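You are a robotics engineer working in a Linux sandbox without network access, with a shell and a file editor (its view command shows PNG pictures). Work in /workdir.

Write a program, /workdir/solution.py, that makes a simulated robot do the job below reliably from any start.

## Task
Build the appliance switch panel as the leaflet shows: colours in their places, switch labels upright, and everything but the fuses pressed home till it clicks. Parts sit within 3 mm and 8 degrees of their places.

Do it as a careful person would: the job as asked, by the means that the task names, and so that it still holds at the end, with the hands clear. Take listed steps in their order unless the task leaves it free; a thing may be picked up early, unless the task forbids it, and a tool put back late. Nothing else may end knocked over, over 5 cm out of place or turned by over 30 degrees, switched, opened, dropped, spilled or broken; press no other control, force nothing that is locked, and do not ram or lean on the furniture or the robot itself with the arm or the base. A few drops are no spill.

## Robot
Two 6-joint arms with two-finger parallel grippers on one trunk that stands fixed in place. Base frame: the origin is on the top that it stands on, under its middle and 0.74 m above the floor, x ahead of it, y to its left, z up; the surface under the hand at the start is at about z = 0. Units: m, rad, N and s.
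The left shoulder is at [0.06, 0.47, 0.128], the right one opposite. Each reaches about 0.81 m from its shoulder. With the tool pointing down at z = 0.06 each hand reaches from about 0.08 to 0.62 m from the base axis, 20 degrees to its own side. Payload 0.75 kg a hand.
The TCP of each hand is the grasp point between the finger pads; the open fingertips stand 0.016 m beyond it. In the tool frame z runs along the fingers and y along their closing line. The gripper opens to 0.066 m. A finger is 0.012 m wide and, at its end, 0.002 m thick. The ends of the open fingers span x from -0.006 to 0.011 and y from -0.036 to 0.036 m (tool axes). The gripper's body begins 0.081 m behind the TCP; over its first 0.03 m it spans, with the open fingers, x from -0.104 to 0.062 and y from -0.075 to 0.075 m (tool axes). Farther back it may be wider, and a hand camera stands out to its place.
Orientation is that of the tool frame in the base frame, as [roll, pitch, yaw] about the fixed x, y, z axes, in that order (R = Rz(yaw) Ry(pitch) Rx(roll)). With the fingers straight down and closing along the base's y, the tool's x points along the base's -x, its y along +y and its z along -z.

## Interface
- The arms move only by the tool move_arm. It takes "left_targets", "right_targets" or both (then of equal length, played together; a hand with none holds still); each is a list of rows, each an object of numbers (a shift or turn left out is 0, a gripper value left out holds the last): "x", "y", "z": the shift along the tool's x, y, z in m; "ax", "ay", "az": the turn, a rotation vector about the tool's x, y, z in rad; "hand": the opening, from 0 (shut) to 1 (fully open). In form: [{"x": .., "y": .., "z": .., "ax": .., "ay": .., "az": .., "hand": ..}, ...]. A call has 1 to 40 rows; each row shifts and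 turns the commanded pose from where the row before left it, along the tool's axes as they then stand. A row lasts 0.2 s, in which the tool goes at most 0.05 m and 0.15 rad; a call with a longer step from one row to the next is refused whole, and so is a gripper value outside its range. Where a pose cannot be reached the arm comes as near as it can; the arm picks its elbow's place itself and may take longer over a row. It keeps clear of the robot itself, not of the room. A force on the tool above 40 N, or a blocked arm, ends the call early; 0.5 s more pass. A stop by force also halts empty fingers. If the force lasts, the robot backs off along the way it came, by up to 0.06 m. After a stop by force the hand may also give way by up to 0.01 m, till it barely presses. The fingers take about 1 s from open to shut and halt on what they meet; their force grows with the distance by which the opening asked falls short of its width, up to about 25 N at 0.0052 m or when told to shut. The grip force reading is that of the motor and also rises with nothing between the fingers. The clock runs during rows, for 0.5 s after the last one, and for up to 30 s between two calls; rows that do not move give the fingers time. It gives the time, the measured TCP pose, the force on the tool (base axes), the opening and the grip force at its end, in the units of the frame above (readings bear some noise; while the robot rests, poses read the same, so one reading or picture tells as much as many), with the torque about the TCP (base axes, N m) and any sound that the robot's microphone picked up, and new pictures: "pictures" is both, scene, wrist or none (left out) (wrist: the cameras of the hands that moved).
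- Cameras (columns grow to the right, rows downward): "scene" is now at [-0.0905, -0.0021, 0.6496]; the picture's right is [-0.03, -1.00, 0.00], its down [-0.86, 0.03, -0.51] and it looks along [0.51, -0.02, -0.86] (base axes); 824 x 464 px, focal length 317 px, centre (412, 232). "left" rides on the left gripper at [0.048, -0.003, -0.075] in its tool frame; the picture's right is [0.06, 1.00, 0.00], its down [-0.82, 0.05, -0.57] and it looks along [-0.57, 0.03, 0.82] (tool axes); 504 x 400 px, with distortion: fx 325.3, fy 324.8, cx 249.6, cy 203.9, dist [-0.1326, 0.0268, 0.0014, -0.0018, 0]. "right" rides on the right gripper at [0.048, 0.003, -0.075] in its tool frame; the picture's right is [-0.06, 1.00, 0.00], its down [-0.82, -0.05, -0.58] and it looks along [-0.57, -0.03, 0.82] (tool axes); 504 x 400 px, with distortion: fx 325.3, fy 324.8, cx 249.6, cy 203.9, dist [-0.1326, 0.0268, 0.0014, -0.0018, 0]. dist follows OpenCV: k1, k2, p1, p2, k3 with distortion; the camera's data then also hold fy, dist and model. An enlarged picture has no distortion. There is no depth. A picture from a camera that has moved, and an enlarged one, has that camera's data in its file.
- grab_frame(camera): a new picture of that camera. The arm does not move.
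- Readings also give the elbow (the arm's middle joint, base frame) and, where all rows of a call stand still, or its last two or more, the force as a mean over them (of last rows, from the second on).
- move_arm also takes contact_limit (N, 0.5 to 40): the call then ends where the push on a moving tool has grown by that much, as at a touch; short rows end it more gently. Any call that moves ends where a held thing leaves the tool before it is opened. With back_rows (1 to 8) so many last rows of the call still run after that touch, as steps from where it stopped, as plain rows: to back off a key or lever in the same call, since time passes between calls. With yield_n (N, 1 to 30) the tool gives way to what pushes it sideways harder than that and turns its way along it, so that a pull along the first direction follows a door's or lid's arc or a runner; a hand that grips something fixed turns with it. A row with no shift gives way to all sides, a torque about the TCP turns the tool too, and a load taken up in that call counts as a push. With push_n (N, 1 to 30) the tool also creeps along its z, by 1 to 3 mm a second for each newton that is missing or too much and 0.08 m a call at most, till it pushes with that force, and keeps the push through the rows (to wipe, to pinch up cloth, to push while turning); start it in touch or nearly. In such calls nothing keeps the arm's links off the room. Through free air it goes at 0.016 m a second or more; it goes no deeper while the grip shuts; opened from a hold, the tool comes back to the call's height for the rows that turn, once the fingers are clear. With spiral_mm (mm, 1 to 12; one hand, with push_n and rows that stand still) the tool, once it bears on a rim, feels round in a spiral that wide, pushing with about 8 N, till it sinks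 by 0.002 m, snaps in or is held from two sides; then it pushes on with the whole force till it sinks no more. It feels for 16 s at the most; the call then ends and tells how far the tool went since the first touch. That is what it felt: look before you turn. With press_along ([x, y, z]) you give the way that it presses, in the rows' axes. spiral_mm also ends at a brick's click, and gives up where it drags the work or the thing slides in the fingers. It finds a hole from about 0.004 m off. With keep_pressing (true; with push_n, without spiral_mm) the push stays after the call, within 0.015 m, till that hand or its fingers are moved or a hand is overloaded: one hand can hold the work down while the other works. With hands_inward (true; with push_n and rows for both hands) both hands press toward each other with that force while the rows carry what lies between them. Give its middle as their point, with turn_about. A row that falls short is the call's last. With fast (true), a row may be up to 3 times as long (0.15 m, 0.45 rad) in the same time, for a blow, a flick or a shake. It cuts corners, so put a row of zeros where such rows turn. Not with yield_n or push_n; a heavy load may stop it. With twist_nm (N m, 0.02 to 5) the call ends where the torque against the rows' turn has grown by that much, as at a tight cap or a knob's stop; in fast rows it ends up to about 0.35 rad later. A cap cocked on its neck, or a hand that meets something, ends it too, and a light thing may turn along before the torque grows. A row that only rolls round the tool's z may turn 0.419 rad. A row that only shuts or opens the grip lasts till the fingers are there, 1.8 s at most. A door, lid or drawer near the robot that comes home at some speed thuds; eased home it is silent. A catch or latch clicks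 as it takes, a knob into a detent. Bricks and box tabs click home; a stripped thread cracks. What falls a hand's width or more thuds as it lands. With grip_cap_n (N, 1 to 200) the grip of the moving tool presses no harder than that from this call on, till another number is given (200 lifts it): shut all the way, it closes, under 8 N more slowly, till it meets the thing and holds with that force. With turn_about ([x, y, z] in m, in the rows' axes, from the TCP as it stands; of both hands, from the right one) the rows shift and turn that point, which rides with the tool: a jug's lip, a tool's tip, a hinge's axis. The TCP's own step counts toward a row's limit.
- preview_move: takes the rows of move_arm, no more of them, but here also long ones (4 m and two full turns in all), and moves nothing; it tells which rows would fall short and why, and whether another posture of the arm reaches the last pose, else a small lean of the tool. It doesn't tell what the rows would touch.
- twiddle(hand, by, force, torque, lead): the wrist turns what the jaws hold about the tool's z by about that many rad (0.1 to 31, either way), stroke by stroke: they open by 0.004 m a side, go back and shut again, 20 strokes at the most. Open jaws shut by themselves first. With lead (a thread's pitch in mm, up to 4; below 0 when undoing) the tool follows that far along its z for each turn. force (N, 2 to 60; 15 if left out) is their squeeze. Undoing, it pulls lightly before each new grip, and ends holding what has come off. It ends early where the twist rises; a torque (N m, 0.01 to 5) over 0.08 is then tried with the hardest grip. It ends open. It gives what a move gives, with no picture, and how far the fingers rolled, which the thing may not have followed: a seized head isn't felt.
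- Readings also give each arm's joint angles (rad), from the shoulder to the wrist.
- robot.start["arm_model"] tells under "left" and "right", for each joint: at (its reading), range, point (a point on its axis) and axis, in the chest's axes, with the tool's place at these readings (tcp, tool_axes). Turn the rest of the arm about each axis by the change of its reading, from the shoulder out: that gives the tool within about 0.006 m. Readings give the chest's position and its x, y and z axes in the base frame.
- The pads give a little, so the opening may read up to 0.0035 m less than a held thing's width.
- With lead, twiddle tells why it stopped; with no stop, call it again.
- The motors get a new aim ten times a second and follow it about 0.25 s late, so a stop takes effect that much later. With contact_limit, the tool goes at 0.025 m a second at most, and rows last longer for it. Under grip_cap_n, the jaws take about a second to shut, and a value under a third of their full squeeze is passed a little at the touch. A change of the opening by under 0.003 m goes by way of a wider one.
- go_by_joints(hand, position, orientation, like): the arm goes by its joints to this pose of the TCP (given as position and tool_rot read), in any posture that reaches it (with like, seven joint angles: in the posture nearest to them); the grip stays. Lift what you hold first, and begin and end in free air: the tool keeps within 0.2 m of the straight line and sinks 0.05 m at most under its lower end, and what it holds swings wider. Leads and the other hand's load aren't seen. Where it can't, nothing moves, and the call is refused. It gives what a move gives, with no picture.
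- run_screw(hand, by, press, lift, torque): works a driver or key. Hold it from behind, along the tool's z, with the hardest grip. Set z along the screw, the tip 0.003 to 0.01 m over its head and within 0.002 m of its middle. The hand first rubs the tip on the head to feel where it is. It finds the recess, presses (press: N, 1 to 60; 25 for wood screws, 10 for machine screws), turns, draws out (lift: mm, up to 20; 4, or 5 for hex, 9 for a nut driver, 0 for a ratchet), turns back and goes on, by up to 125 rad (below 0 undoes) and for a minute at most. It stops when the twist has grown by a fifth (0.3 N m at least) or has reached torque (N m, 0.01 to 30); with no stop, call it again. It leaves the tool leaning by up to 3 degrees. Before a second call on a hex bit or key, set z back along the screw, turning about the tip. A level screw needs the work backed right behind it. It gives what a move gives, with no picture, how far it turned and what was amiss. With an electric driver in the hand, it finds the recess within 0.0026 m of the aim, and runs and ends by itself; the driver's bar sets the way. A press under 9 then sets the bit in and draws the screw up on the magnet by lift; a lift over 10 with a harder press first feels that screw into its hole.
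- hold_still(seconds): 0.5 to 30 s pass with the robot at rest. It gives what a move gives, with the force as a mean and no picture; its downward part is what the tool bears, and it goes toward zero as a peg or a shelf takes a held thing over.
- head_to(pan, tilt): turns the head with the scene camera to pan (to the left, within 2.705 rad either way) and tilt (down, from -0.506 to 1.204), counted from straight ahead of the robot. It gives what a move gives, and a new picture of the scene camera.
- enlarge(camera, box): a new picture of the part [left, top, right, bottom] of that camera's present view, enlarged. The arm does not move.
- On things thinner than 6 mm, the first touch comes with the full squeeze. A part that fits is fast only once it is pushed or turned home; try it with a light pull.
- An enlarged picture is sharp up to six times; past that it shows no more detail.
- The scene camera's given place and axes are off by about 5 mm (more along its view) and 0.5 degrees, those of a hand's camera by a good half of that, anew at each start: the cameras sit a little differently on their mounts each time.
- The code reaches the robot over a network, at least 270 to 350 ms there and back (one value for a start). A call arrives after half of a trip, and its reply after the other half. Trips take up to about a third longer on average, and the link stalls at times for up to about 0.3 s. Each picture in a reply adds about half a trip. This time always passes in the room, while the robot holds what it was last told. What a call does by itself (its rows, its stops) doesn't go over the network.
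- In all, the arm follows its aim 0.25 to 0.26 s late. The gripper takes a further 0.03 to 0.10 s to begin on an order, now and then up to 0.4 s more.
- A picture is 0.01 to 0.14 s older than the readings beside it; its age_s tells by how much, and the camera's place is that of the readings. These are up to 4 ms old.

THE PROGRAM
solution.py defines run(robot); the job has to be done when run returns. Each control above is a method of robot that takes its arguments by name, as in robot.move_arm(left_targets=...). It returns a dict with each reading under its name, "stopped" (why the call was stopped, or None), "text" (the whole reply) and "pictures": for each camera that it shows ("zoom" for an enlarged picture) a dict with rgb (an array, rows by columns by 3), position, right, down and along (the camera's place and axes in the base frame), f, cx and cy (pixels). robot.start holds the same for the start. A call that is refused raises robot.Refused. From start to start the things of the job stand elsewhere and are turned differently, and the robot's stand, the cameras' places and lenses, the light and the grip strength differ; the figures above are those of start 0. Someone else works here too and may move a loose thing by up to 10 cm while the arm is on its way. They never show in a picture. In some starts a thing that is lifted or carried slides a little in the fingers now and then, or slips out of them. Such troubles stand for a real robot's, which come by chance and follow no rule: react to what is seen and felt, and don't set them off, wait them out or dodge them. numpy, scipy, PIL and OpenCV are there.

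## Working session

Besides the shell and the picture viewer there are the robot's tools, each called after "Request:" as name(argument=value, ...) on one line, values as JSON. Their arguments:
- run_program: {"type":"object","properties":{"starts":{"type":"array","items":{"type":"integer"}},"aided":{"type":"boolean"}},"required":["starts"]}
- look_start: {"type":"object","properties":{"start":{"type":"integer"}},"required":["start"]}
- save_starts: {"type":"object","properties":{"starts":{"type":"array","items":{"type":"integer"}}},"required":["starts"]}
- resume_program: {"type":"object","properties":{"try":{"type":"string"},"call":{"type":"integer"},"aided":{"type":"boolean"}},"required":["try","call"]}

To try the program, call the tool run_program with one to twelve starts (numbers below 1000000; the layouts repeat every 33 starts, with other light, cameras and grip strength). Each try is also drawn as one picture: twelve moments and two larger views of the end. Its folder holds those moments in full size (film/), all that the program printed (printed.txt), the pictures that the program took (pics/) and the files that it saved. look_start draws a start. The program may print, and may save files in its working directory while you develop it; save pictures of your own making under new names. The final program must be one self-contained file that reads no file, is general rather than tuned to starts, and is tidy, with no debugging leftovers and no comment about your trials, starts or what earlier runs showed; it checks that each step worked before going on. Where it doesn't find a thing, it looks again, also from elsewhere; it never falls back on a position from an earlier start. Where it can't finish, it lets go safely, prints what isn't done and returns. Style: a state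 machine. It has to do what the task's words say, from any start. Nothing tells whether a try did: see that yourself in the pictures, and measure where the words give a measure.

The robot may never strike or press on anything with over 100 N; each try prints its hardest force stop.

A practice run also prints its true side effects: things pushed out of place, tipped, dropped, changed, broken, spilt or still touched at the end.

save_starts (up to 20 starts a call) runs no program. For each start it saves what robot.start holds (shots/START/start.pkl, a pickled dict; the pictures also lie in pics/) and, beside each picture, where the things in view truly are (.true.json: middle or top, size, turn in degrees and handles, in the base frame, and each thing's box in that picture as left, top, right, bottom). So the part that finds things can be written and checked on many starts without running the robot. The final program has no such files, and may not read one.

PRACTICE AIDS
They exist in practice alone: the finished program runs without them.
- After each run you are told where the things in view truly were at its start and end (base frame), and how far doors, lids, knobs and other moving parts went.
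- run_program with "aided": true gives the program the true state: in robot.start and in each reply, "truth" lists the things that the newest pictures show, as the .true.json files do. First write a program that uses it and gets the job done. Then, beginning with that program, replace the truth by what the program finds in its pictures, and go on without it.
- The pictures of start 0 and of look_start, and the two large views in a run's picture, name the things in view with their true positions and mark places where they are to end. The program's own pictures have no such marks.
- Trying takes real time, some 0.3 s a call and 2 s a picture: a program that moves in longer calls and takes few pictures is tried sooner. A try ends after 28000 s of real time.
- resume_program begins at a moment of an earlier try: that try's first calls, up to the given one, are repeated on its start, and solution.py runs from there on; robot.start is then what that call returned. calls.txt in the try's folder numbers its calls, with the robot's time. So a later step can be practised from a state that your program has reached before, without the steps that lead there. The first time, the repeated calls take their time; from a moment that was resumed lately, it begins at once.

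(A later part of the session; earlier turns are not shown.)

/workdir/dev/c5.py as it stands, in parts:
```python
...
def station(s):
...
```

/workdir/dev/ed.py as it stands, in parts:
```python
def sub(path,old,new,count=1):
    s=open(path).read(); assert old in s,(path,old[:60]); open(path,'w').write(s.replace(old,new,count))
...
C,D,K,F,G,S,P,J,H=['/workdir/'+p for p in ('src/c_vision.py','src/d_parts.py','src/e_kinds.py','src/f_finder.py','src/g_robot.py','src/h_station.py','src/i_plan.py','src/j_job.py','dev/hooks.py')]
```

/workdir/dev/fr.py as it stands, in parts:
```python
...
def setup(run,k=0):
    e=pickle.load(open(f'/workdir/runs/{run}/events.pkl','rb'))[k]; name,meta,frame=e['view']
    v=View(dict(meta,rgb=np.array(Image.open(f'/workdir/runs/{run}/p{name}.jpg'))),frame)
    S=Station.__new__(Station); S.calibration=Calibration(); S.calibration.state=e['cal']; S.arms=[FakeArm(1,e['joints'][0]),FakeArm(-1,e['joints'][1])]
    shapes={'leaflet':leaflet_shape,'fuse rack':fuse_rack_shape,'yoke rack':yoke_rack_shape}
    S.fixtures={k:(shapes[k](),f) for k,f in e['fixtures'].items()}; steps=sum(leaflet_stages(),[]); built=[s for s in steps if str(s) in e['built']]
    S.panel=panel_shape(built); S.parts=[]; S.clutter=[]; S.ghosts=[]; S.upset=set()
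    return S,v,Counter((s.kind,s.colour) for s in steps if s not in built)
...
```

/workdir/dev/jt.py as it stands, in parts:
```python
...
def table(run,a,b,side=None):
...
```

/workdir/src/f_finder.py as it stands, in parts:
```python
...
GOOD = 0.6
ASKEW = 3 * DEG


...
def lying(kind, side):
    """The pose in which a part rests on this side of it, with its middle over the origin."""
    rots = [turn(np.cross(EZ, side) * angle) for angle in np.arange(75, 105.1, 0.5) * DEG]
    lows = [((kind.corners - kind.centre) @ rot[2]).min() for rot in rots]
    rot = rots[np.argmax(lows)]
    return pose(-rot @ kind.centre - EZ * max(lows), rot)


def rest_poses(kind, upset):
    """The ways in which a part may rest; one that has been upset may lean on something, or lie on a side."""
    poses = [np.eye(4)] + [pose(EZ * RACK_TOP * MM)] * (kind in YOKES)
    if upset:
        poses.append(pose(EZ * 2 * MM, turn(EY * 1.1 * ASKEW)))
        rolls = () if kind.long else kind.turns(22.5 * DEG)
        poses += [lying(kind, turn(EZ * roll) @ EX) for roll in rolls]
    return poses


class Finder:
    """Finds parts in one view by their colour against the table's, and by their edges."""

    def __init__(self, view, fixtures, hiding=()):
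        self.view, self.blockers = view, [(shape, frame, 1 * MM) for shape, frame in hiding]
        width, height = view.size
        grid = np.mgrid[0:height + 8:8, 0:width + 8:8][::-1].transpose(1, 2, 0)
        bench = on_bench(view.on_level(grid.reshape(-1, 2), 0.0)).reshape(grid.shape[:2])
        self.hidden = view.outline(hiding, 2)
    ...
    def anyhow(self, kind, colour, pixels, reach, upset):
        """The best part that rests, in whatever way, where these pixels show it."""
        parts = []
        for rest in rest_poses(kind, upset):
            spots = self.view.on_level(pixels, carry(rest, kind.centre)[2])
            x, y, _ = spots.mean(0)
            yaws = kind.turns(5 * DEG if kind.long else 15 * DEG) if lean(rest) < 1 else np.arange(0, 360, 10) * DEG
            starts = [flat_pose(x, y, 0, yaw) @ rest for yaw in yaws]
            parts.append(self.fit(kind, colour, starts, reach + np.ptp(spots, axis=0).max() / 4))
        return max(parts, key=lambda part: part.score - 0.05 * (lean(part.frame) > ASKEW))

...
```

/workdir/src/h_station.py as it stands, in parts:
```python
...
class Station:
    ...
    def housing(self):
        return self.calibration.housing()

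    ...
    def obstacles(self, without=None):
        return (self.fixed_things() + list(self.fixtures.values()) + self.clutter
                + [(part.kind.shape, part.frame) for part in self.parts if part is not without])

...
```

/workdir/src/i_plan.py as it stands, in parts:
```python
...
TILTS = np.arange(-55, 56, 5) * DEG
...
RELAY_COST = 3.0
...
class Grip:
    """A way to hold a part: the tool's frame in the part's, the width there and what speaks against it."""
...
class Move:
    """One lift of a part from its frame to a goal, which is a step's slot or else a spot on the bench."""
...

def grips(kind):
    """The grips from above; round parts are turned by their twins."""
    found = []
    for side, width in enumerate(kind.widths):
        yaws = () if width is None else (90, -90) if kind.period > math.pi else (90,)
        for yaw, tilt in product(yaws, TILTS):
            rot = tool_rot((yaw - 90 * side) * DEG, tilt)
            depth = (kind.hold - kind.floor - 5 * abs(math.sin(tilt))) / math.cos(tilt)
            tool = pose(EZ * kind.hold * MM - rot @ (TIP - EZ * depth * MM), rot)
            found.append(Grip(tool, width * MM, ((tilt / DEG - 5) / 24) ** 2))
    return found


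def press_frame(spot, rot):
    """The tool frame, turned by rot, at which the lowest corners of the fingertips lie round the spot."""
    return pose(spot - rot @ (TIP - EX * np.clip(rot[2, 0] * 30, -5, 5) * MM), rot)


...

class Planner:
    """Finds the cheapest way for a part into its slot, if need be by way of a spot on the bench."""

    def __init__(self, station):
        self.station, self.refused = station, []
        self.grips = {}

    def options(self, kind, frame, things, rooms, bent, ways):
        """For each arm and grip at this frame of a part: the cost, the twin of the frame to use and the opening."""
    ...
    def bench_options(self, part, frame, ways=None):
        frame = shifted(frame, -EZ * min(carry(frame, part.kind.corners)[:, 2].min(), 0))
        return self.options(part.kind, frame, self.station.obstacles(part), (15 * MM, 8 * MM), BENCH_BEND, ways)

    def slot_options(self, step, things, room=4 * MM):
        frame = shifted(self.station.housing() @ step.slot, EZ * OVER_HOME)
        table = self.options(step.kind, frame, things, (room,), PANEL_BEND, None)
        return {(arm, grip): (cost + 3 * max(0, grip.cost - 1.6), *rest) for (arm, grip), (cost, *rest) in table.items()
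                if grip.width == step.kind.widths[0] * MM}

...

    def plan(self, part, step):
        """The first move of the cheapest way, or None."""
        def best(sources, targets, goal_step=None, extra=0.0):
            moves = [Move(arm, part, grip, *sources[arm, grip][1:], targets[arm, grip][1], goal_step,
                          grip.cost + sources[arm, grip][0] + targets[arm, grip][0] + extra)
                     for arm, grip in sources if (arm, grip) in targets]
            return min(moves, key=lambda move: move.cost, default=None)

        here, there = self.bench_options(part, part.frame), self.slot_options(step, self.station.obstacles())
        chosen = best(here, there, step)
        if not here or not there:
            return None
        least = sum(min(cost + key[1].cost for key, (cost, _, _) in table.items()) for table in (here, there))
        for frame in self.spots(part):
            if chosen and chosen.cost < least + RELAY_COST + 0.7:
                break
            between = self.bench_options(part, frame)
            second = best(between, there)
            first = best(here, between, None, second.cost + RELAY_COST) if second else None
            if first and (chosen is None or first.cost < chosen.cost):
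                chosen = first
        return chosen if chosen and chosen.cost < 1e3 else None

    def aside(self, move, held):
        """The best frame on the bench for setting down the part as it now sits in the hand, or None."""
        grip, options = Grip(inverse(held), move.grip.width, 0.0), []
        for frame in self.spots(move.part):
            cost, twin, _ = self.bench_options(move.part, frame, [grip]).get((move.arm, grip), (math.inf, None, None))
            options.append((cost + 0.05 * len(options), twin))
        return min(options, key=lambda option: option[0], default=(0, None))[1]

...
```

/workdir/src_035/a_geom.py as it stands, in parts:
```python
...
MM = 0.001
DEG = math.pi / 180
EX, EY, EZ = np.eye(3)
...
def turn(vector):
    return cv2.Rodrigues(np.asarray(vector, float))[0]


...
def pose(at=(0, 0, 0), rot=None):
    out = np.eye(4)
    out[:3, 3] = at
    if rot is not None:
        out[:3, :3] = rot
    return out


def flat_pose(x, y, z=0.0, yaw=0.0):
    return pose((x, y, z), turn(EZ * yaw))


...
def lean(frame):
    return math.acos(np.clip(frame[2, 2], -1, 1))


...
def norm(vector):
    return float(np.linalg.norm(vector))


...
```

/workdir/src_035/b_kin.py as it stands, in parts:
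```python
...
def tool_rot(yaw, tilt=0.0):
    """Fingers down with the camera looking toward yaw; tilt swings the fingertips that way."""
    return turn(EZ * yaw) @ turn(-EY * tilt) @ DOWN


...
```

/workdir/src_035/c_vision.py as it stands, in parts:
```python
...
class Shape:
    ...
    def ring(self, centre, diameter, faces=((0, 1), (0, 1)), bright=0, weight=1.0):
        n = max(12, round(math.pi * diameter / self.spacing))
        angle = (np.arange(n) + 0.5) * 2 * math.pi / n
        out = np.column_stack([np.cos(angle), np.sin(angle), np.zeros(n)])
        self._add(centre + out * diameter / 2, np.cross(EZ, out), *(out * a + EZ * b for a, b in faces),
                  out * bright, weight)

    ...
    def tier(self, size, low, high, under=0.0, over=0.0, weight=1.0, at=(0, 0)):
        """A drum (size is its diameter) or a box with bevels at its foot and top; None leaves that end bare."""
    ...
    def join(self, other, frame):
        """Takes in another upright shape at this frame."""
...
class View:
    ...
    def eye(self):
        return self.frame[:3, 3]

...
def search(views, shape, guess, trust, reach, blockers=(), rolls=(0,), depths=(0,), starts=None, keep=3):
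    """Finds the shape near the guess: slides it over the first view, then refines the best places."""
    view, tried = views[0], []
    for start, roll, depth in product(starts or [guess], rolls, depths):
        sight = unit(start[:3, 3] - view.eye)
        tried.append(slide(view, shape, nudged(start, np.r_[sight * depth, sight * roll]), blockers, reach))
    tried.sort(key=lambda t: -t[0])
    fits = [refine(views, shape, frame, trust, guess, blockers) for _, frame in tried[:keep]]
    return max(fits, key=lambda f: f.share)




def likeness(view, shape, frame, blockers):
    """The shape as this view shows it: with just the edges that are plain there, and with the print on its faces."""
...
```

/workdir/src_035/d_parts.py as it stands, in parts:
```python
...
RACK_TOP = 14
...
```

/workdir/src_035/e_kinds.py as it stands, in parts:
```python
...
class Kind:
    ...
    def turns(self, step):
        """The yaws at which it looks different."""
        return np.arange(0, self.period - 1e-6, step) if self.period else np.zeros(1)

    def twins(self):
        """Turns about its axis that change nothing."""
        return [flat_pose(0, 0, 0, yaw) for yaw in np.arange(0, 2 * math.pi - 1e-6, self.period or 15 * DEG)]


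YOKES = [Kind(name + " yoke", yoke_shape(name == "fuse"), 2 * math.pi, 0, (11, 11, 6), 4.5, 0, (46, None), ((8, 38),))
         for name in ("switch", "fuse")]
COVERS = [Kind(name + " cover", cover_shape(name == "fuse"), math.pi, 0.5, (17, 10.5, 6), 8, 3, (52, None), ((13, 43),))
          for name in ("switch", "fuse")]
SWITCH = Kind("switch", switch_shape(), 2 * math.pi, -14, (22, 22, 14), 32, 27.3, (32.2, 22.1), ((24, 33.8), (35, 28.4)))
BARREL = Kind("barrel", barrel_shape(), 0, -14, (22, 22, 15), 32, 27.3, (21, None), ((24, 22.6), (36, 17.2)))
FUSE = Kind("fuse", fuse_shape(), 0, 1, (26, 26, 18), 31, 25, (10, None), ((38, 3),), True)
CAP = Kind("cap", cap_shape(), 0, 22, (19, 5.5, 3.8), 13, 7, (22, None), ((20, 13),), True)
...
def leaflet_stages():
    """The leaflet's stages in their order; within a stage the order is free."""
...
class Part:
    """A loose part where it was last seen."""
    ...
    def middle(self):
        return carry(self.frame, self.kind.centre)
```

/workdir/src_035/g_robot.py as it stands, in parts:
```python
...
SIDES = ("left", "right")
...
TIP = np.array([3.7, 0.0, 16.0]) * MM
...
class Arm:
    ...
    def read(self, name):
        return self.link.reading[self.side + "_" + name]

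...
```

```bash
cd /workdir; cat src/g_robot.py
```

```text
# ---------------------------------------------------------------- the robot

SIDES = ("left", "right")
OPEN = 0.066
TIP = np.array([3.7, 0.0, 16.0]) * MM
STIFFNESS = np.array([170.0, 230.0, 430.0, 90.0, 135.0, 30.0])


def rod(start, end, width):
    """A drum of this width in mm round a line, as a shape and its frame."""
    way = unit(end - start)
    rot = turn(unit(np.cross(EZ, way)) * math.acos(np.clip(way[2], -1, 1)))
    return block_shape(width, -width / 2, norm(end - start) / MM + width / 2), pose(start, rot)


FOOT, COLUMN = block_shape(226, 0, 8), block_shape(152, 0, 200)
MAST = [(block_shape(104, 0, 45), np.eye(4)), (block_shape(76, 0, 95), np.eye(4)),
        rod(np.array([-0.002, 0, 0.1]), np.array([-0.09, 0, 0.5]), 40)]


def camera_frame(picture):
    u, _, vt = np.linalg.svd(np.column_stack([picture["right"], picture["down"], picture["along"]]))
    return pose(picture["position"], u @ vt)


def weight_torques(shoulder, joints):
    """Roughly what the arm's own weight asks of each joint."""
    tool, points, axes = links(shoulder, joints)
    torques = np.zeros(6)
    for mass, at, count in ((0.8, points[1:3].mean(0), 2), (0.6, points[2:4].mean(0), 3), (0.2, points[4], 3),
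                            (0.9, points[4] + 0.08 * tool[:3, 2], 6)):
        torques[:count] += (np.cross(at - points, -9.81 * mass * EZ) * axes).sum(1)[:count]
    return torques


def tool_heading(frame):
    """The yaw of tool_rot that closes the fingers along the same line."""
    return math.atan2(-frame[0, 1], frame[1, 1])


class Link:
    """The robot's controls with the newest readings, and a count of the sounds heard."""

    def __init__(self, robot):
        self.robot, self.reading, self.heard = robot, robot.start, Counter()

    def call(self, control, **arguments):
        reply = getattr(self.robot, control)(**arguments)
        if "left_position" in reply:
            self.reading = reply
        for sound in ("snap", "pop", "thud"):
            self.heard[sound] += str(reply.get("heard")).count(sound)
        return reply

    def attempt(self, control, **arguments):
        """A call that may be refused, which gives None."""
        try:
            return self.call(control, **arguments)
        except self.robot.Refused:
            return None

    def catches(self):
        """How many catches hold: each snaps as it takes and pops as it lets go."""
        return self.heard["snap"] - self.heard["pop"]


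class Calibration:
    """A Kalman filter for what the readings leave out: joint offsets and flex, camera mounts, the housing's place."""

    ARMS = {"left": 0, "right": 18}
    HOUSING, SCENE = slice(36, 42), slice(42, 48)

    def __init__(self):
        arm = np.r_[np.full(6, 0.03), np.array([0.1, 1, 6, 6, 6, 0.1]) * MM, np.full(3, 5 * MM), np.full(3, 0.4 * DEG)]
        housing = (0.3, 0.3, 0.7 * MM, 0.02 * DEG, 0.02 * DEG, 3 * DEG)
        self.state = np.zeros(48)
        self.spread = np.diag(np.r_[arm, arm, housing, np.full(3, 6 * MM), np.full(3, 0.5 * DEG)] ** 2)
        self.state[38] = DECK * MM

    def bend(self, arm, joints, state=None):
        """How far the joints truly stand from these readings."""
        own = (self.state if state is None else state)[self.ARMS[arm.side]:]
        return own[:6] + own[6:12] * weight_torques(arm.shoulder, joints)

    def tool(self, arm, joints, state=None):
        return links(arm.shoulder, joints + self.bend(arm, joints, state))[0]

    def mount(self, arm, state=None):
        return nudged(arm.mount, (self.state if state is None else state)[self.ARMS[arm.side]:][12:18])

    def housing(self, state=None):
        return nudged(np.eye(4), (self.state if state is None else state)[self.HOUSING])

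    def scene(self, given, state=None):
        return given @ nudged(np.eye(4), (self.state if state is None else state)[self.SCENE])

    def expect(self, predict, floor):
        """The frame that predict makes of the state, its slopes by the state, and its information matrix."""
        frame = predict(self.state)
        slopes = np.column_stack([gap(frame, predict(self.state + step)) for step in np.eye(48) * 1e-5]) / 1e-5
        return frame, slopes, np.linalg.inv(slopes @ self.spread @ slopes.T + floor)

    def learn(self, frame, slopes, fit, floor):
        """Takes in a fit of the frame that was expected; returns how surprising it was."""
        noise = np.linalg.inv(fit.told + belief(0.1, 1.0)) + floor
        miss = gap(frame, fit.frame)
        weight = np.linalg.inv(slopes @ self.spread @ slopes.T + noise)
        surprise = float(miss @ weight @ miss)
        weight = np.linalg.inv(slopes @ self.spread @ slopes.T + noise * max(1.0, surprise / 15))
        gain = self.spread @ slopes.T @ weight
        self.state = self.state + gain @ miss
        self.spread = self.spread - gain @ slopes @ self.spread
        return surprise


class Friction:
    """Learns how far each joint trails its aim: an offset, and a dead band to either side of it."""

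    def __init__(self):
        self.offset = np.zeros(6)
        self.band = np.array([3.5, 17.0, 9.0, 3.5, 3.5, 4.5]) * MM
        self.spread = np.array([np.diag([4 * MM, 0.3 * band]) ** 2 for band in self.band])

    def lag(self, load, way):
        sag = np.array([0, -4 + 3.5 * load[1], 7, 0, 1.5, 0]) * MM
        return sag + self.offset - way * self.band

    def learn(self, miss, way, travel):
        for j in range(6):
            self.spread[j] += np.diag([0.7 * MM + min(0.03 * travel, 4 * MM), 0.03 * self.band[j]]) ** 2
            if way[j]:
                slopes = np.array([1.0, -way[j]])
                gain = self.spread[j] @ slopes / (slopes @ self.spread[j] @ slopes + (1.2 * MM) ** 2)
                self.offset[j] += gain[0] * miss[j]
                self.band[j] = max(self.band[j] + gain[1] * miss[j], 1 * MM)
                self.spread[j] -= np.outer(gain, slopes @ self.spread[j])


class Arm:
    """One arm, moved by true tool frames: it allows for the calibration and for the joints' friction."""

    def __init__(self, link, calibration, side):
        self.link, self.calibration, self.side = link, calibration, side
        self.shoulder = np.array(link.reading["arm_model"][side]["point"][1]) + link.reading["chest position"]
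        self.mount = inverse(self.read_frame()) @ camera_frame(link.reading["pictures"][side])
        self.friction = Friction()
        self.aim, self.sag = self.read_frame(), np.zeros(6)
        self.exact = self.short = False

    def read(self, name):
        return self.link.reading[self.side + "_" + name]

    def read_frame(self):
        return pose(self.read("position"), Rotation.from_euler("xyz", self.read("tool_rot")).as_matrix())

    def joints(self):
        roll = self.read("joint angles")[6] * (-1 if self.side == "left" else 1)
        return solve_joints(self.shoulder, self.read_frame(), roll, stretch=True)

    def tool(self):
        return self.calibration.tool(self, self.joints())

    def opening(self):
        return self.read("grip_width")

    def tip(self):
        return carry(self.tool(), TIP)

    def support(self):
        """The upward force on the tool, as a mean where the last call gave one."""
        return self.link.reading.get(self.side + "_mean force", self.read("contact_force"))[2]

    def readings_for(self, tool, roll=0.0):
        joints = solve_joints(self.shoulder, tool, roll, stretch=True)
        return joints - self.calibration.bend(self, joints - self.calibration.bend(self, joints))

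    def glide(self, start, end, pace, around=False):
        """Frames that ease from start to end: straight, or round the shoulder with the wrist's roll kept in range."""
        ends = [start, end]
        offsets = [frame[:3, 3] - self.shoulder for frame in ends]
        polar = np.array([(math.atan2(y, x), math.hypot(x, y), z) for x, y, z in offsets])
        yaws = [bearing + wrap(tool_heading(frame) - bearing) for frame, bearing in zip(ends, polar[:, 0])]
        if not around:
            yaws[1] = yaws[0] + wrap(yaws[1] - yaws[0])
        rests = [turn(-EZ * yaw) @ frame[:3, :3] for frame, yaw in zip(ends, yaws)]
        swing = turn_vector(rests[1] @ rests[0].T)
        length = norm(offsets[1] - offsets[0]) * (1.3 if around else 1.0)
        count = math.ceil(1.7 * max(length / pace, (abs(yaws[1] - yaws[0]) + norm(swing)) / 0.14)) + 1
        frames = []
        for share in np.arange(1, count + 1) / count:
            share -= 0.7 * math.sin(2 * math.pi * share) / (2 * math.pi)
            bearing, radius, height = polar[0] + share * (polar[1] - polar[0])
            offset = np.array([radius * math.cos(bearing), radius * math.sin(bearing), height]) if around else (
                offsets[0] + share * (offsets[1] - offsets[0]))
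            rot = turn(EZ * (yaws[0] + share * (yaws[1] - yaws[0]))) @ turn(swing * share) @ rests[0]
            frames.append(pose(self.shoulder + offset, rot))
        return frames

    def go(self, tool, pace=0.03, **options):
        return self.follow(self.glide(self.tool(), tool, pace), **options)

    def follow(self, frames, **options):
        path = [self.joints()]
        for frame in frames:
            path.append(self.readings_for(frame, path[-1][5]))
        return self.steer(path[1:], **options)

    def steer(self, path, free=True, **options):
        """Moves through joint readings; only in free air does the miss at the end tell about friction."""
        before = anchor = self.joints()
        lag = before - self.aim_joints()
        way, aims = np.zeros(6), []
        for k, joints in enumerate(path):
            ahead = path[min(k + 1, len(path) - 1)] - anchor
            moving = np.abs(ahead) > 1 * MM
            way, anchor = np.where(moving, np.sign(ahead), way), np.where(moving, joints, anchor)
            aim = joints - np.where(way, self.friction.lag(weight_torques(self.shoulder, joints), way), lag)
            aims.append(links(self.shoulder, aim)[0])
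        view = self.send(aims, **options)
        if free and self.exact:
            self.friction.learn(self.joints() - path[-1], way, norm(path[-1] - before))
        return view

    def creep(self, point, shift, twist=0.0, rub=0.0, **options):
        """Shifts a point a little: up or down by the whole arm, sideways by the wrist, which has the least friction.

        With rub, the point goes round a spiral of that radius on its way."""
        joints = self.joints()
        slopes = jacobian(self.shoulder, joints + self.calibration.bend(self, joints), point)
        ways = np.column_stack([np.linalg.solve(slopes, np.eye(6)[2]), np.eye(6)[:, 3:]])
        step = ways @ np.linalg.solve(slopes[[0, 1, 2, 5]] @ ways, np.r_[shift, twist])
        count = math.ceil(norm(shift) / (3 * MM)) + 1
        path = [joints + step * share for share in np.arange(1, count + 1) / count]
        for angle in np.arange(1, 25) * math.pi / 4 if rub else ():
            radius = rub * abs(math.sin(angle / 6)) ** 0.5
            circle = radius * np.array([math.cos(angle), math.sin(angle), 9 * math.sin(0.7 * angle)])
            path.append(joints + step + np.r_[0, 0, 0, np.linalg.solve(slopes[[0, 1, 5], 3:], circle)])
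        return self.steer(path, **options)

    def give(self, point):
        """How far the point yields to a push from below, in m/N."""
        return float(jacobian(self.shoulder, self.joints(), point)[2] ** 2 @ (1 / STIFFNESS))

    def settle(self, **options):
        """Takes the strain off the joints, so that they stay where they are."""
        joints = self.joints()
        aim = joints - self.friction.lag(weight_torques(self.shoulder, joints), 0)
        return self.send([links(self.shoulder, aim)[0]], **options)

    def relax(self, seconds):
        """Lets the joints creep in free air till no friction strains them, and notes how far they then sag."""
        self.settle(still=2)
        if seconds:
            self.link.call("hold_still", seconds=seconds)
        self.sag = self.aim_joints() - self.joints()

    def rebase(self):
        """After a stop the commanded pose is uncertain; going by the joints, in free air, makes it known again."""
        if not self.exact:
            aim = shifted(self.read_frame(), EZ * 5 * MM)
            reply = self.link.attempt("go_by_joints", hand=self.side, position=aim[:3, 3].tolist(),
                                      orientation=Rotation.from_matrix(aim[:3, :3]).as_euler("xyz").tolist(),
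                                      like=list(self.read("joint angles")))
            if reply:
                self.exact = not reply["stopped"]
                self.aim = aim if self.exact else self.read_frame()

    def aim_joints(self):
        return solve_joints(self.shoulder, self.aim, self.joints()[5], stretch=True)

    def sprung(self, joints, force):
        """The aim that lies as far beyond these joints as it takes for this force at the fingertips."""
        slopes = jacobian(self.shoulder, joints, carry(self.aim, TIP))[:3]
        return links(self.shoulder, joints + slopes.T @ force / STIFFNESS)[0]

    def wound(self, force):
        """The aim at which the fingertips push with this much more force."""
        return self.sprung(self.aim_joints(), force)

    def bearing(self, joints, force):
        """The aim at which the fingertips of the relaxed arm, held at these joints, push with just this force."""
        return self.sprung(joints + self.sag, force)

    def spring_off(self):
        """Takes the fingertips off what they press in one quick stroke of the shoulder, so that no other joint drags it."""
        aim = self.aim_joints()
        aim[1] = self.joints()[1] + self.sag[1] - 0.055
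        self.send([links(self.shoulder, aim)[0]], still=1)

    def rows(self, aims, shift, angle):
        """Rows that lead through these aims in steps no longer than shift and angle, and the last aim."""
        rows, now = [], self.aim
        for aim in aims:
            step = gap(now, aim)
            count = math.ceil(max(norm(step[:3]) / shift, norm(step[3:]) / angle, 1e-9))
            for _ in range(count):
                local = np.kron(np.eye(2), now[:3, :3].T) @ step / count
                rows.append(dict(zip(("x", "y", "z", "ax", "ay", "az"), map(float, local))))
                now = nudged(now, step / count)
        return rows, now

    def can_follow(self, frames):
        """Asks the robot whether it would keep clear of itself on the way through these frames."""
        stride = math.ceil(len(frames) / 30)
        aims = [links(self.shoulder, self.readings_for(frame))[0] for frame in frames[::-stride][::-1]]
        reply = self.link.call("preview_move", **{self.side + "_targets": self.rows(aims, 1.0, 3.0)[0]})
        return "robot's body" not in reply["text"]

    def send(self, aims, hand=None, still=0, picture=False, **options):
        """Plays these aims as rows, one after the other."""
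        rows, self.aim = self.rows(aims, 0.049, 0.148)
        if hand is not None:
            rows = rows or [{}]
            rows[0]["hand"] = float(np.clip(hand / OPEN, 0, 1))
        rows += [{}] * still
        while rows:
            batch, rows = rows[:40], rows[40:]
            pictures = "wrist" if picture and not rows else "none"
            reply = self.link.call("move_arm", **{self.side + "_targets": batch}, pictures=pictures, **options)
            self.short = bool(reply["stopped"]) or any("out of reach" in key for key in reply)
            if self.short:
                self.aim, self.exact = self.read_frame(), False
                break
        if picture and self.side not in reply["pictures"]:
            reply = self.link.call("grab_frame", camera=self.side)
        return self.view(reply["pictures"][self.side]) if picture else None

    def view(self, picture):
        return View(picture, self.tool() @ self.calibration.mount(self))

    def jaws(self):
        """The fingers as something that hides edges."""
        return jaw_shape(self.opening()), self.tool()

    def foot(self):
        at = pose(self.shoulder * (1, 1, 0))
        return [(FOOT, at), (COLUMN, at)]

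    def limbs(self):
        tool, points, _ = links(self.shoulder, self.joints())
        return [rod(points[1], points[2], 90), rod(points[2], points[4], 70), rod(points[4], tool[:3, 3], 150)]
```

```bash
cd /workdir; sed -n 86,100p src/d_parts.py; cat src/a_geom.py | sed -n 1,80p; grep -n "held False" -B12 -A12 runs/031_start38/log.txt | cut -c1-170 | head -50; cat dev/ed.py; tail -15 dev/hooks.py; cat dev/build.py
```

```text
def cap_shape():
    shape = Shape(1.0)
    shape.tier(22, 0, 20, 0.0, 1.0)
    return shape


def fuse_rack_shape():
    shape = Shape(2.0)
    shape.tier((28, 168), 0, 19)
    for y in (-63, -21, 21, 63):
        shape.ring((0, y, 19), 10.7, bright=1)
    return shape


import copy
import math
from collections import Counter
from dataclasses import dataclass
from itertools import product

import cv2
import numpy as np
from scipy.spatial import ConvexHull
from scipy.spatial.transform import Rotation

MM = 0.001
DEG = math.pi / 180
EX, EY, EZ = np.eye(3)


# ---------------------------------------------------------------- poses

def turn(vector):
    return cv2.Rodrigues(np.asarray(vector, float))[0]


def turn_vector(rot):
    return Rotation.from_matrix(rot).as_rotvec()


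def pose(at=(0, 0, 0), rot=None):
    out = np.eye(4)
    out[:3, 3] = at
    if rot is not None:
        out[:3, :3] = rot
    return out


def flat_pose(x, y, z=0.0, yaw=0.0):
    return pose((x, y, z), turn(EZ * yaw))


def inverse(frame):
    return pose(-frame[:3, :3].T @ frame[:3, 3], frame[:3, :3].T)


def carry(frame, points):
    return np.asarray(points) @ frame[:3, :3].T + frame[:3, 3]


def shifted(frame, by):
    return pose(frame[:3, 3] + by, frame[:3, :3])


def nudged(frame, step):
    """The frame shifted by step[:3] and turned about its origin by step[3:], in the outer axes."""
    return pose(frame[:3, 3] + step[:3], turn(step[3:]) @ frame[:3, :3])


def gap(start, end):
    """The step that nudges start onto end."""
    return np.r_[end[:3, 3] - start[:3, 3], turn_vector(end[:3, :3] @ start[:3, :3].T)]


def heading(frame):
    return math.atan2(frame[1, 0], frame[0, 0])


def lean(frame):
    return math.acos(np.clip(frame[2, 2], -1, 1))


def wrap(angle):
    return (angle + math.pi) % (2 * math.pi) - math.pi


def norm(vector):
    return float(np.linalg.norm(vector))


def unit(vectors):
    return vectors / (np.linalg.norm(vectors, axis=-1, keepdims=True) + 1e-12)


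192-[294] withdraw > audit  
193-[294] audit > survey  
194-[303] survey > plan 10 parts, missing [], clutter [[683.0, -627.0], [276.0, 132.0], [658.0, 260.0], [396.0, 258.0], [193.0, 267.0], [471.0, 25.0]] 
195-[303] plan > approach == white fuse cover -> white fuse cover | right tilt -25 yaw -87>-91 open 66 cost 2.2 at [ 173. -562.    1.] elb 2.56 1.73 
196-[305]   fit switch cover white 0.14 [-2.1  1.6 -0.7 -0.1  0.1  1.5]
197-[305]   fit fuse cover white 0.91 [-5.1  1.7 -0.2 -0.3 -0.1  4.4]
198-[306]   fit switch cover white 0.37 [-0.6  0.8  0.2  0.  -0.3  0.1]
199-[306]   fit fuse cover white 0.72 [-0.5  0.6 -0.   0.1 -0.3  0.1]
200-[306] approach > grasp  
201-[310]   held True 0.62 0.87 [-0.6  0.1 -0.4 -0.5 -4.  -0.2]
202-[310] grasp > bring opening 51.5 held [-1.5  0.1  0.  -0.5 -4.  -0.2] 
203-[311]    !! stopped in row 6 (right hand): the held thing left the tool; the commanded pose is now the measured one
204:[312]   held False  [0. 0. 0. 0. 0. 0.]
205-[312] bring > withdraw  
206-[314] withdraw > audit  
207-[314] audit > survey  
208-[322] survey > plan 10 parts, missing [], clutter [[678.0, -623.0], [276.0, 132.0], [658.0, 260.0], [193.0, 267.0], [396.0, 258.0], [471.0, 25.0]] 
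209-[322] plan > approach == white fuse cover -> white fuse cover | right tilt -25 yaw -87>-91 open 66 cost 2.2 at [ 173. -562.    1.] elb 2.56 1.73 
210-[324]   fit switch cover white 0.07 [ 3.7 11.4 -1.   0.1 -0.  -0.8]
211-[324]   fit fuse cover white 0.65 [-4.1 11.   0.2 -0.3 -0.1  8.4]
212-[324] approach > plan  
213-[324] plan > approach == white fuse cover -> white fuse cover | right tilt -30 yaw -79>-91 open 60 cost 5.0 at [ 169. -551.    1.] elb 2.53 1.79 
214-[326]    !! right hand out of reach, approached as far as the arm can: row 14 (row 14: the arm would meet the robot's body; short by 0.02 m and 0.0 rad)
215-[326]   fit switch cover white 0.32 [ 0.5 -0.7  0.4 -0.  -0.   0.1]
216-[326]   fit fuse cover white 0.61 [ 0.4 -0.   0.2 -0.  -0.   0.1]
def sub(path,old,new,count=1):
    s=open(path).read(); assert old in s,(path,old[:60]); open(path,'w').write(s.replace(old,new,count))
def between(path,a,b,new):
    s=open(path).read(); i=s.index(a); j=s.index(b,i); open(path,'w').write(s[:i]+new+s[j:])
C,D,K,F,G,S,P,J,H=['/workdir/'+p for p in ('src/c_vision.py','src/d_parts.py','src/e_kinds.py','src/f_finder.py','src/g_robot.py','src/h_station.py','src/i_plan.py','src/j_job.py','dev/hooks.py')]
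_so=Arm.spring_off
def _hso(self):
    a=self.tip(); q=self.joints(); r=unit((a-self.shoulder)*(1,1,0)); A=np.array([r,np.cross(EZ,r),EZ]); F=np.array(self.read('mean force')); h=self.link.reading.get('heard') or ''
    d=(self.aim_joints()-q-self.sag)*1e3; tau=jacobian(self.shoulder,q).T@np.r_[F,self.read('moment')]; _so(self)
    say('  ## off wind',d[:5],'tau',(tau[3:5]*10),'F',A@F,'went',A@(self.tip()-a)*1e3,'hold:'+h if h else '',self.link.reading.get('heard') or '')
Arm.spring_off=_hso
Job.push_home=_hph
def dump():
    pickle.dump(_Dev.log,open('log.pkl','wb')); pickle.dump(_Dev.fits,open('fits.pkl','wb')); pickle.dump(_Dev.events,open('events.pkl','wb'))
def guarded(fn):
    def run(robot):
        try: fn(robot)
        except Exception: say(traceback.format_exc()); print(traceback.format_exc()[-600:])
        finally: dump()
    return run
import sys,glob
parts=[open(f).read().rstrip('\n')+'\n\n\n' for f in sorted(glob.glob('/workdir/src/*.py'))]
if len(sys.argv)>1: parts+=[open('/workdir/dev/hooks.py').read()]+[open(f).read() for f in sys.argv[1:]]+['\nrun=guarded(run)\n']
src=''.join(parts).rstrip('\n')+'\n'; compile(src,'solution.py','exec'); open('/workdir/solution.py','w').write(src); print(len(src.split('\n')),'lines')
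```

```bash
cd /workdir; cat > /tmp/e.py <<'EOF'
exec(open('/workdir/dev/ed.py').read())
sub(D,"""    shape.tier(22, 0, 20, 0.0, 1.0)
""","""    shape.tier(22, 0, 20, 0.0, 1.0)
    shape.ring((0, 0, 0), 16.6, ((0, -1), (0, -1)), weight=2)
""")
between(F,"def rest_poses","class Finder",'''def rest_poses(kind, upset):
    """The ways in which a part may rest; one that has been upset may lean on something, lie on a side or on its head."""
    poses = [np.eye(4)] + [pose(EZ * RACK_TOP * MM)] * (kind in YOKES)
    if upset:
        poses.append(pose(EZ * 2 * MM, turn(EY * 1.1 * ASKEW)))
    if upset and not kind.long:
        poses += [lying(kind, turn(EZ * roll) @ EX) for roll in kind.turns(22.5 * DEG)]
        poses += [pose(EZ * kind.size, turn(EX * math.pi))] * (kind is not FUSE)
    return poses


''')
sub(F,"""            yaws = kind.turns(5 * DEG if kind.long else 15 * DEG) if lean(rest) < 1 else np.arange(0, 360, 10) * DEG
""","""            yaws = kind.turns(5 * DEG if kind.long else 15 * DEG) if abs(rest[2, 2]) > 0.5 else np.arange(0, 360, 10) * DEG
""")
sub(F,"ASKEW = 3 * DEG\n","ASKEW, FALLEN = 3 * DEG, 45 * DEG\n")
between(P,"def grips(kind)","def press_frame",'''def hand_turns(kind, widths, tilts):
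    """The turns of a tool that closes across a part, with width and tilt; round parts are turned by their twins."""
    yaws = (90, -90) if kind.period > math.pi else (90,)
    return [(tool_rot((yaw - 90 * side) * DEG, tilt), width * MM, tilt)
            for side, width in enumerate(widths) if width for yaw, tilt in product(yaws, tilts)]


def grips(kind):
    """The grips from above."""
    found = []
    for rot, width, tilt in hand_turns(kind, kind.widths, TILTS):
        depth = (kind.hold - kind.floor - 5 * abs(math.sin(tilt))) / math.cos(tilt)
        found.append(Grip(pose(EZ * kind.hold * MM - rot @ (TIP - EZ * depth * MM), rot), width, ((tilt / DEG - 5) / 24) ** 2))
    return found


def foot_grips(kind):
    """The grips from the sides and from below, for a part that has fallen over."""
    widths = np.ptp(kind.corners[kind.corners[:, 2] < 2 * MM], axis=0)[:2 if kind.period else 1] / MM
    return [Grip(pose(EZ * 10 * MM - rot @ (TIP - EZ * min(width / 4, 4 * MM)), rot), width, 0.0)
            for rot, width, _ in hand_turns(kind, widths, np.arange(70, 291, 10) * DEG)]


''')
between(P,"    def plan(self, part, step):","    def aside(",'''    def plan(self, part, step):
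        """The first move of the cheapest way, or None. A fallen part is stood on the bench first."""
        here, there = self.bench_options(part, part.frame), self.slot_options(step, self.station.obstacles())
        fallen = lean(part.frame) > FALLEN
        chosen = None if fallen else cheapest(part, here, there, step)
        least = sum(min((cost + key[1].cost for key, (cost, _, _) in table.items()), default=0) for table in (here, there))
        for frame in self.spots(part) if here and there else ():
            if chosen and chosen.cost < least + RELAY_COST + 0.7:
                break
            between = self.bench_options(part, frame)
            second = cheapest(part, between, there)
            first = cheapest(part, here, between, None, second.cost + RELAY_COST) if second else None
            if first and (chosen is None or first.cost < chosen.cost):
                chosen = first
        if fallen and (chosen is None or chosen.cost > 15):
            chosen = self.lay(part) or chosen
        return chosen if chosen and chosen.cost < 1e3 else None

    def lay(self, part):
        """The move that lays a fallen part on its side with its top toward an arm, which can then stand it up; or None."""
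        ways, moves = foot_grips(part.kind), []
        here = self.bench_options(part, part.frame, ways)
        spots = {tuple(frame[:2, 3]) for frame in self.spots(part)}
        for (x, y), arm, side in product(spots, self.station.arms, (EX, EY) if part.kind.period else (EX,)):
            rest = lying(part.kind, side)
            yaw = math.atan2(arm.shoulder[1] - y, arm.shoulder[0] - x) - math.atan2(rest[1, 2], rest[0, 2])
            moves.append(cheapest(part, here, self.bench_options(part, flat_pose(x, y, 0, yaw) @ rest, ways)))
        return min(filter(None, moves), key=lambda move: move.cost, default=None)

''')
sub(P,"class Planner:",'''def cheapest(part, sources, targets, step=None, extra=0.0):
    """The best move by an arm and a grip that are among the options at both of its ends, or None."""
    moves = [Move(arm, part, grip, *sources[arm, grip][1:], targets[arm, grip][1], step,
                  grip.cost + sources[arm, grip][0] + targets[arm, grip][0] + extra)
             for arm, grip in sources if (arm, grip) in targets]
    return min(moves, key=lambda move: move.cost, default=None)


class Planner:''')
sub(C,"    return max(fits, key=lambda f: f.share)\n\n\n\n\n","    return max(fits, key=lambda f: f.share)\n\n\n")
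EOF
python3 /tmp/e.py; cat > dev/ly3.py <<'EOF'
exec(open('/workdir/dev/fr.py').read().split("if __name__")[0])
run='035_start71'; S,v,wanted=setup(run,3); e=pickle.load(open(f'/workdir/runs/{run}/events.pkl','rb'))[3]
KINDS={k.name:k for k in YOKES+COVERS+[SWITCH,BARREL,FUSE,CAP]}
known=[Part(KINDS[n],c,f) for n,c,f in e['known']]
for a,s in zip(S.arms,SIDES): a.side=s
Pl=Planner(S); steps=sum(leaflet_stages(),[])
def chain(part,step):
    out=[]
    for _ in range(4):
        t=time.process_time(); m=Pl.plan(part,step)
        if not m: out.append('none'); break
        T=m.frame@m.grip.tool; G=m.goal@m.grip.tool
        out.append('%s %s L%.0f w%.0f %.0f>%.0f c%.1f %.0fs'%(m.arm.side[0],'slot' if m.step else 'bench',lean(m.goal)/DEG,m.grip.width*1e3,math.acos(-T[2,2])/DEG*np.sign(T[2,0]),math.acos(-G[2,2])/DEG*np.sign(G[2,0]),m.cost,time.process_time()-t))
        if m.step: break
        part.frame=m.goal
    return ' | '.join(out)
def job(a):
    k,s,r,yaw=a; kind=KINDS[k]; step=steps[s]
    part=Part(kind,step.colour,flat_pose(.42,-.3,0,yaw*DEG)@rest_poses(kind,True)[r]); S.parts=[part]+[p for p in known if norm(p.middle()[:2]-(.42,-.3))>.1]
    return '%s r%d y%d: %s'%(k,r,yaw,chain(part,step))
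for r in mp.Pool().imap(job,[(k,s,r,y) for k,s,rs in (('switch',2,(2,6,-1)),('barrel',6,(2,-1)),('fuse',12,(2,)),('cap',-1,(2,-1))) for r in rs for y in ((0,90,180) if r>0 else (30,))]): print(r)
EOF
time timeout 500 python3 -u dev/ly3.py 2>&1 | tail -22 | cut -c1-250
```

```text
switch r2 y0: r bench L82 w20 28>28 c0.2 1s | r bench L0 w22 -27>55 c13.0 6s | r slot L0 w32 -5>-5 c0.0 0s
switch r2 y90: none
switch r2 y180: r bench L0 w22 38>-45 c6.4 3s | r slot L0 w32 -5>-5 c0.0 0s
switch r6 y0: none
switch r6 y90: r bench L0 w32 33>-50 c8.1 6s | r slot L0 w32 -5>-5 c0.1 0s
switch r6 y180: none
switch r-1 y30: none
barrel r2 y0: r bench L80 w18 -21>-21 c0.1 1s | r bench L0 w21 35>-45 c7.4 1s | r slot L0 w21 -5>-5 c0.0 1s
barrel r2 y90: none
barrel r2 y180: r bench L0 w21 35>-45 c6.4 1s | r slot L0 w21 -5>-5 c0.0 1s
barrel r-1 y30: r bench L80 w18 -60>41 c7.2 1s | r bench L0 w21 32>-50 c11.1 2s | r slot L0 w21 -5>-5 c0.0 1s
fuse r2 y0: r bench L90 w10 10>10 c0.3 1s | r bench L90 w10 10>10 c0.0 1s | r bench L90 w10 10>10 c0.0 1s | r bench L90 w10 10>10 c0.0 1s
fuse r2 y90: none
fuse r2 y180: r bench L0 w10 35>-55 c11.6 3s | r slot L0 w10 -5>-5 c0.0 0s
cap r2 y0: none
cap r2 y90: none
cap r2 y180: none
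cap r-1 y30: none
real	0m21.022s
user	0m40.617s
sys	0m0.195s
```

```bash
cd /workdir; cat > dev/ly4.py <<'EOF'
exec(open('/workdir/dev/ly3.py').read().split("def chain")[0])
print({k:(f[:2,3]*1e3).round() for k,(s,f) in S.fixtures.items()},S.housing()[:2,3]); S.parts=[]
arm=S.arms[1]
for kind in (FUSE,CAP,BARREL):
  ways=grips(kind); part=Part(kind,'x',np.eye(4))
  for r in (.3,.4,.5,.58):
    x,y=arm.shoulder[:2]+r*np.array([1,-.1])
    out=[]
    for fr in (flat_pose(x,y,0,math.pi-.1)@lying(kind,EX),flat_pose(x,y)):
        t=Pl.bench_options(part,fr,ways); out.append(' '.join('%d:%.1f'%(round(TILTS[ways.index(g)]/DEG),c[0]) for (a,g),c in t.items() if a is arm and abs(TILTS[ways.index(g)])>.5))
    print(kind.name,r,' || '.join(out))
print([f[:2,3].round(2).tolist() for f in Pl.spots(Part(FUSE,'x',np.eye(4)))])
EOF
python3 dev/ly4.py; cat src/b_kin.py | head -30; grep -n "def tool_rot" -A4 src/*.py
```

```text
{'leaflet': array([626., -85.]), 'fuse rack': array([ 437., -339.]), 'yoke rack': array([326., 132.])} [ 0.339 -0.102]
fuse 0.3  || -55:4.1 -50:1.2 -45:0.3 -40:0.0 -35:0.0 -30:0.0 30:0.1 35:0.2 40:0.2 45:0.5 50:1.4 55:3.0
fuse 0.4  || -55:4.1 -50:1.2 -45:0.3 -40:0.0 -35:0.0 -30:0.0 30:0.0 35:0.1 40:0.2 45:0.5 50:1.4 55:3.0
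fuse 0.5  || -55:4.1 -50:1.2 -45:0.3 -40:0.1 -35:0.1 -30:0.0 30:0.0 35:0.0 40:0.1 45:0.4 50:1.3 55:2.9
fuse 0.58 -55:0.6 || -55:4.1 -50:1.3 -45:0.4 -40:0.1 -35:0.1 -30:0.1 30:0.0 35:0.0 40:0.0 45:0.4 50:1.3 55:2.9
cap 0.3  || -50:3.3 -45:0.6 -40:0.0 -35:0.0 -30:0.0 30:0.1 35:0.2 40:0.3 45:0.6 50:1.6 55:4.0
cap 0.4  || -50:3.3 -45:0.6 -40:0.0 -35:0.0 -30:0.0 30:0.0 35:0.1 40:0.2 45:0.5 50:1.6 55:3.9
cap 0.5 -55:3.2 55:3.8 || -50:3.3 -45:0.7 -40:0.1 -35:0.1 -30:0.0 30:0.0 35:0.0 40:0.1 45:0.4 50:1.5 55:3.9
cap 0.58 -55:0.0 -50:3.4 -45:4.1 50:4.1 55:3.8 || -50:3.4 -45:0.7 -40:0.1 -35:0.1 -30:0.1 30:0.0 35:0.0 40:0.0 45:0.4 50:1.4 55:3.8
barrel 0.3 -55:0.1 -50:3.1 50:3.3 55:3.2 || -55:3.7 -50:1.1 -45:0.3 -40:0.0 -35:0.0 -30:0.0 30:0.1 35:0.2 40:0.2 45:0.5 50:1.4 55:3.0
barrel 0.4 -55:0.0 -50:2.9 -45:2.9 50:3.1 55:3.2 || -55:3.7 -50:1.2 -45:0.3 -40:0.0 -35:0.0 -30:0.0 30:0.0 35:0.1 40:0.1 45:0.5 50:1.4 55:3.0
barrel 0.5 -55:0.0 -50:0.0 -45:2.9 45:3.2 50:3.2 55:3.3 || -55:3.8 -50:1.2 -45:0.3 -40:0.1 -35:0.1 -30:0.1 30:0.0 35:0.0 40:0.1 45:0.4 50:1.3 55:2.9
barrel 0.58 -55:0.0 -50:0.0 -45:0.0 -40:2.9 40:3.2 45:3.2 50:11.1 55:11.1 || -55:3.8 -50:1.2 -45:0.4 -40:0.1 -35:0.1 -30:0.1 30:0.0 35:0.0 40:0.0 45:0.4 50:1.3 55:2.9
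[[0.13, -0.07], [0.13, 0.06], [0.18, 0.0], [0.1, 0.14], [0.1, -0.15], [0.18, 0.12]]
# ---------------------------------------------------------------- arm geometry

UPPER, CRANK, FORE, HAND = 0.300, 0.060, 0.300, 0.200
DOWN = np.diag([-1.0, 1.0, -1.0])


def tool_rot(yaw, tilt=0.0):
    """Fingers down with the camera looking toward yaw; tilt swings the fingertips that way."""
    return turn(EZ * yaw) @ turn(-EY * tilt) @ DOWN


def links(shoulder, joints):
    """The tool's frame, and a point and the axis of each of the six joints."""
    frame, points, axes = pose(shoulder), [], []
    steps = ((0, 0, 0), (0, 0, 0), (CRANK, 0, UPPER), (0, 0, FORE), (0, 0, 0), (0, 0, 0))
    for step, axis, angle in zip(steps, (EZ, EY, EY, EZ, EY, EZ), joints):
        frame = frame @ pose(step, turn(axis * angle))
        points.append(frame[:3, 3])
        axes.append(frame[:3, :3] @ axis)
    return frame @ pose(EZ * HAND), np.array(points), np.array(axes)


def jacobian(shoulder, joints, point=None):
    tool, points, axes = links(shoulder, joints)
    point = tool[:3, 3] if point is None else point
    return np.vstack([np.cross(axes, point - points).T, axes.T])


def solve_joints(shoulder, tool, roll=0.0, stretch=False):
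    """The elbow-up joints for a tool frame, the last one nearest to roll. Out of reach: None, or stretched to it."""
src/b_kin.py:7:def tool_rot(yaw, tilt=0.0):
src/b_kin.py-8-    """Fingers down with the camera looking toward yaw; tilt swings the fingertips that way."""
src/b_kin.py-9-    return turn(EZ * yaw) @ turn(-EY * tilt) @ DOWN
src/b_kin.py-10-
src/b_kin.py-11-
```

```bash
cd /workdir; cat > /tmp/e.py <<'EOF'
exec(open('/workdir/dev/ed.py').read())
between(P,"    def lay(self, part):","    def aside(",'''    def lay(self, part):
        """The move that lays a fallen part on its side where a hand can stand it up, or None."""
        ways, moves = foot_grips(part.kind), []
        here = self.bench_options(part, part.frame, ways)
        spots = list(dict.fromkeys(tuple(frame[:2, 3]) for frame in self.spots(part)))[:3] if here else []
        for (x, y), yaw, side in product(spots, np.arange(0, 360, 45) * DEG, (EX, EY) if part.kind.period else (EX,)):
            frame = flat_pose(x, y, 0, yaw) @ lying(part.kind, side)
            onward = self.bench_options(part, frame)
            if onward:
                moves.append(cheapest(part, here, self.bench_options(part, frame, ways), None, 2 * least_cost(onward)))
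        return min(filter(None, moves), key=lambda move: move.cost, default=None)

''')
sub(P,"""        least = sum(min((cost + key[1].cost for key, (cost, _, _) in table.items()), default=0) for table in (here, there))
""","")
sub(P,"chosen.cost < least + RELAY_COST + 0.7","chosen.cost < least_cost(here) + least_cost(there) + RELAY_COST + 0.7")
sub(P,"def cheapest(part",'''def least_cost(options):
    return min(cost + grip.cost for (_, grip), (cost, _, _) in options.items())


def cheapest(part''')
EOF
python3 /tmp/e.py; sed -i 's/flat_pose(.42,-.3,0,yaw/flat_pose(.52,-.22,0,yaw/; s/(.42,-.3))>.1/(.52,-.22))>.1/' dev/ly3.py; time timeout 500 python3 -u dev/ly3.py 2>&1 | tail -22 | cut -c1-250
```

```text
switch r2 y0: r bench L82 w20 -8>-8 c4.9 3s | l bench L0 w22 42>-40 c5.7 1s | r slot L0 w32 -5>-5 c0.3 0s
switch r2 y90: r bench L82 w20 -28>-28 c4.7 3s | l bench L0 w22 42>-40 c5.7 1s | r slot L0 w32 -5>-5 c0.3 0s
switch r2 y180: r bench L0 w22 -42>40 c7.9 1s | r slot L0 w32 -5>-5 c0.3 0s
switch r6 y0: r bench L84 w32 17>17 c5.9 2s | r bench L0 w32 38>-45 c6.4 0s | r slot L0 w32 -5>-5 c0.0 0s
switch r6 y90: r bench L0 w32 -44>40 c7.7 0s | r slot L0 w32 -5>-5 c0.0 0s
switch r6 y180: r bench L0 w32 44>-40 c5.6 0s | r slot L0 w32 -5>-5 c0.0 0s
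switch r-1 y30: r bench L84 w32 -50>47 c10.1 2s | r bench L0 w32 38>-45 c6.4 0s | r slot L0 w32 -5>-5 c0.0 0s
barrel r2 y0: r bench L80 w18 10>10 c4.7 3s | r bench L0 w21 40>-40 c5.4 1s | r slot L0 w21 -5>-5 c0.0 1s
barrel r2 y90: r bench L0 w21 41>-40 c9.5 2s | r slot L0 w21 -5>-5 c0.0 1s
barrel r2 y180: r bench L0 w21 -45>35 c7.0 1s | r slot L0 w21 -5>-5 c0.0 1s
barrel r-1 y30: r bench L80 w18 50>-51 c8.6 3s | l bench L0 w21 40>-40 c5.3 1s | r slot L0 w21 -5>-5 c0.0 1s
fuse r2 y0: r bench L90 w10 0>0 c10.3 2s | l bench L0 w10 40>-50 c9.3 3s | r slot L0 w10 -5>-5 c0.0 1s
fuse r2 y90: r bench L90 w10 -20>-20 c10.3 2s | l bench L0 w10 40>-50 c9.3 3s | r slot L0 w10 -5>-5 c0.0 1s
fuse r2 y180: r bench L0 w10 -40>50 c11.2 3s | r slot L0 w10 -5>-5 c0.0 1s
cap r2 y0: r bench L90 w22 -20>-20 c7.4 2s | l bench L0 w22 40>-50 c8.0 3s | r slot L0 w22 -5>-5 c0.0 1s
cap r2 y90: r bench L0 w22 42>-50 c12.9 3s | r slot L0 w22 -5>-5 c0.0 1s
cap r2 y180: r bench L0 w22 -40>50 c12.4 3s | r slot L0 w22 -5>-5 c0.0 1s
cap r-1 y30: r bench L90 w22 -50>40 c9.5 2s | l bench L0 w22 40>-50 c8.0 3s | r slot L0 w22 -5>-5 c0.0 1s
real	0m31.537s
user	0m59.747s
sys	0m0.156s
```

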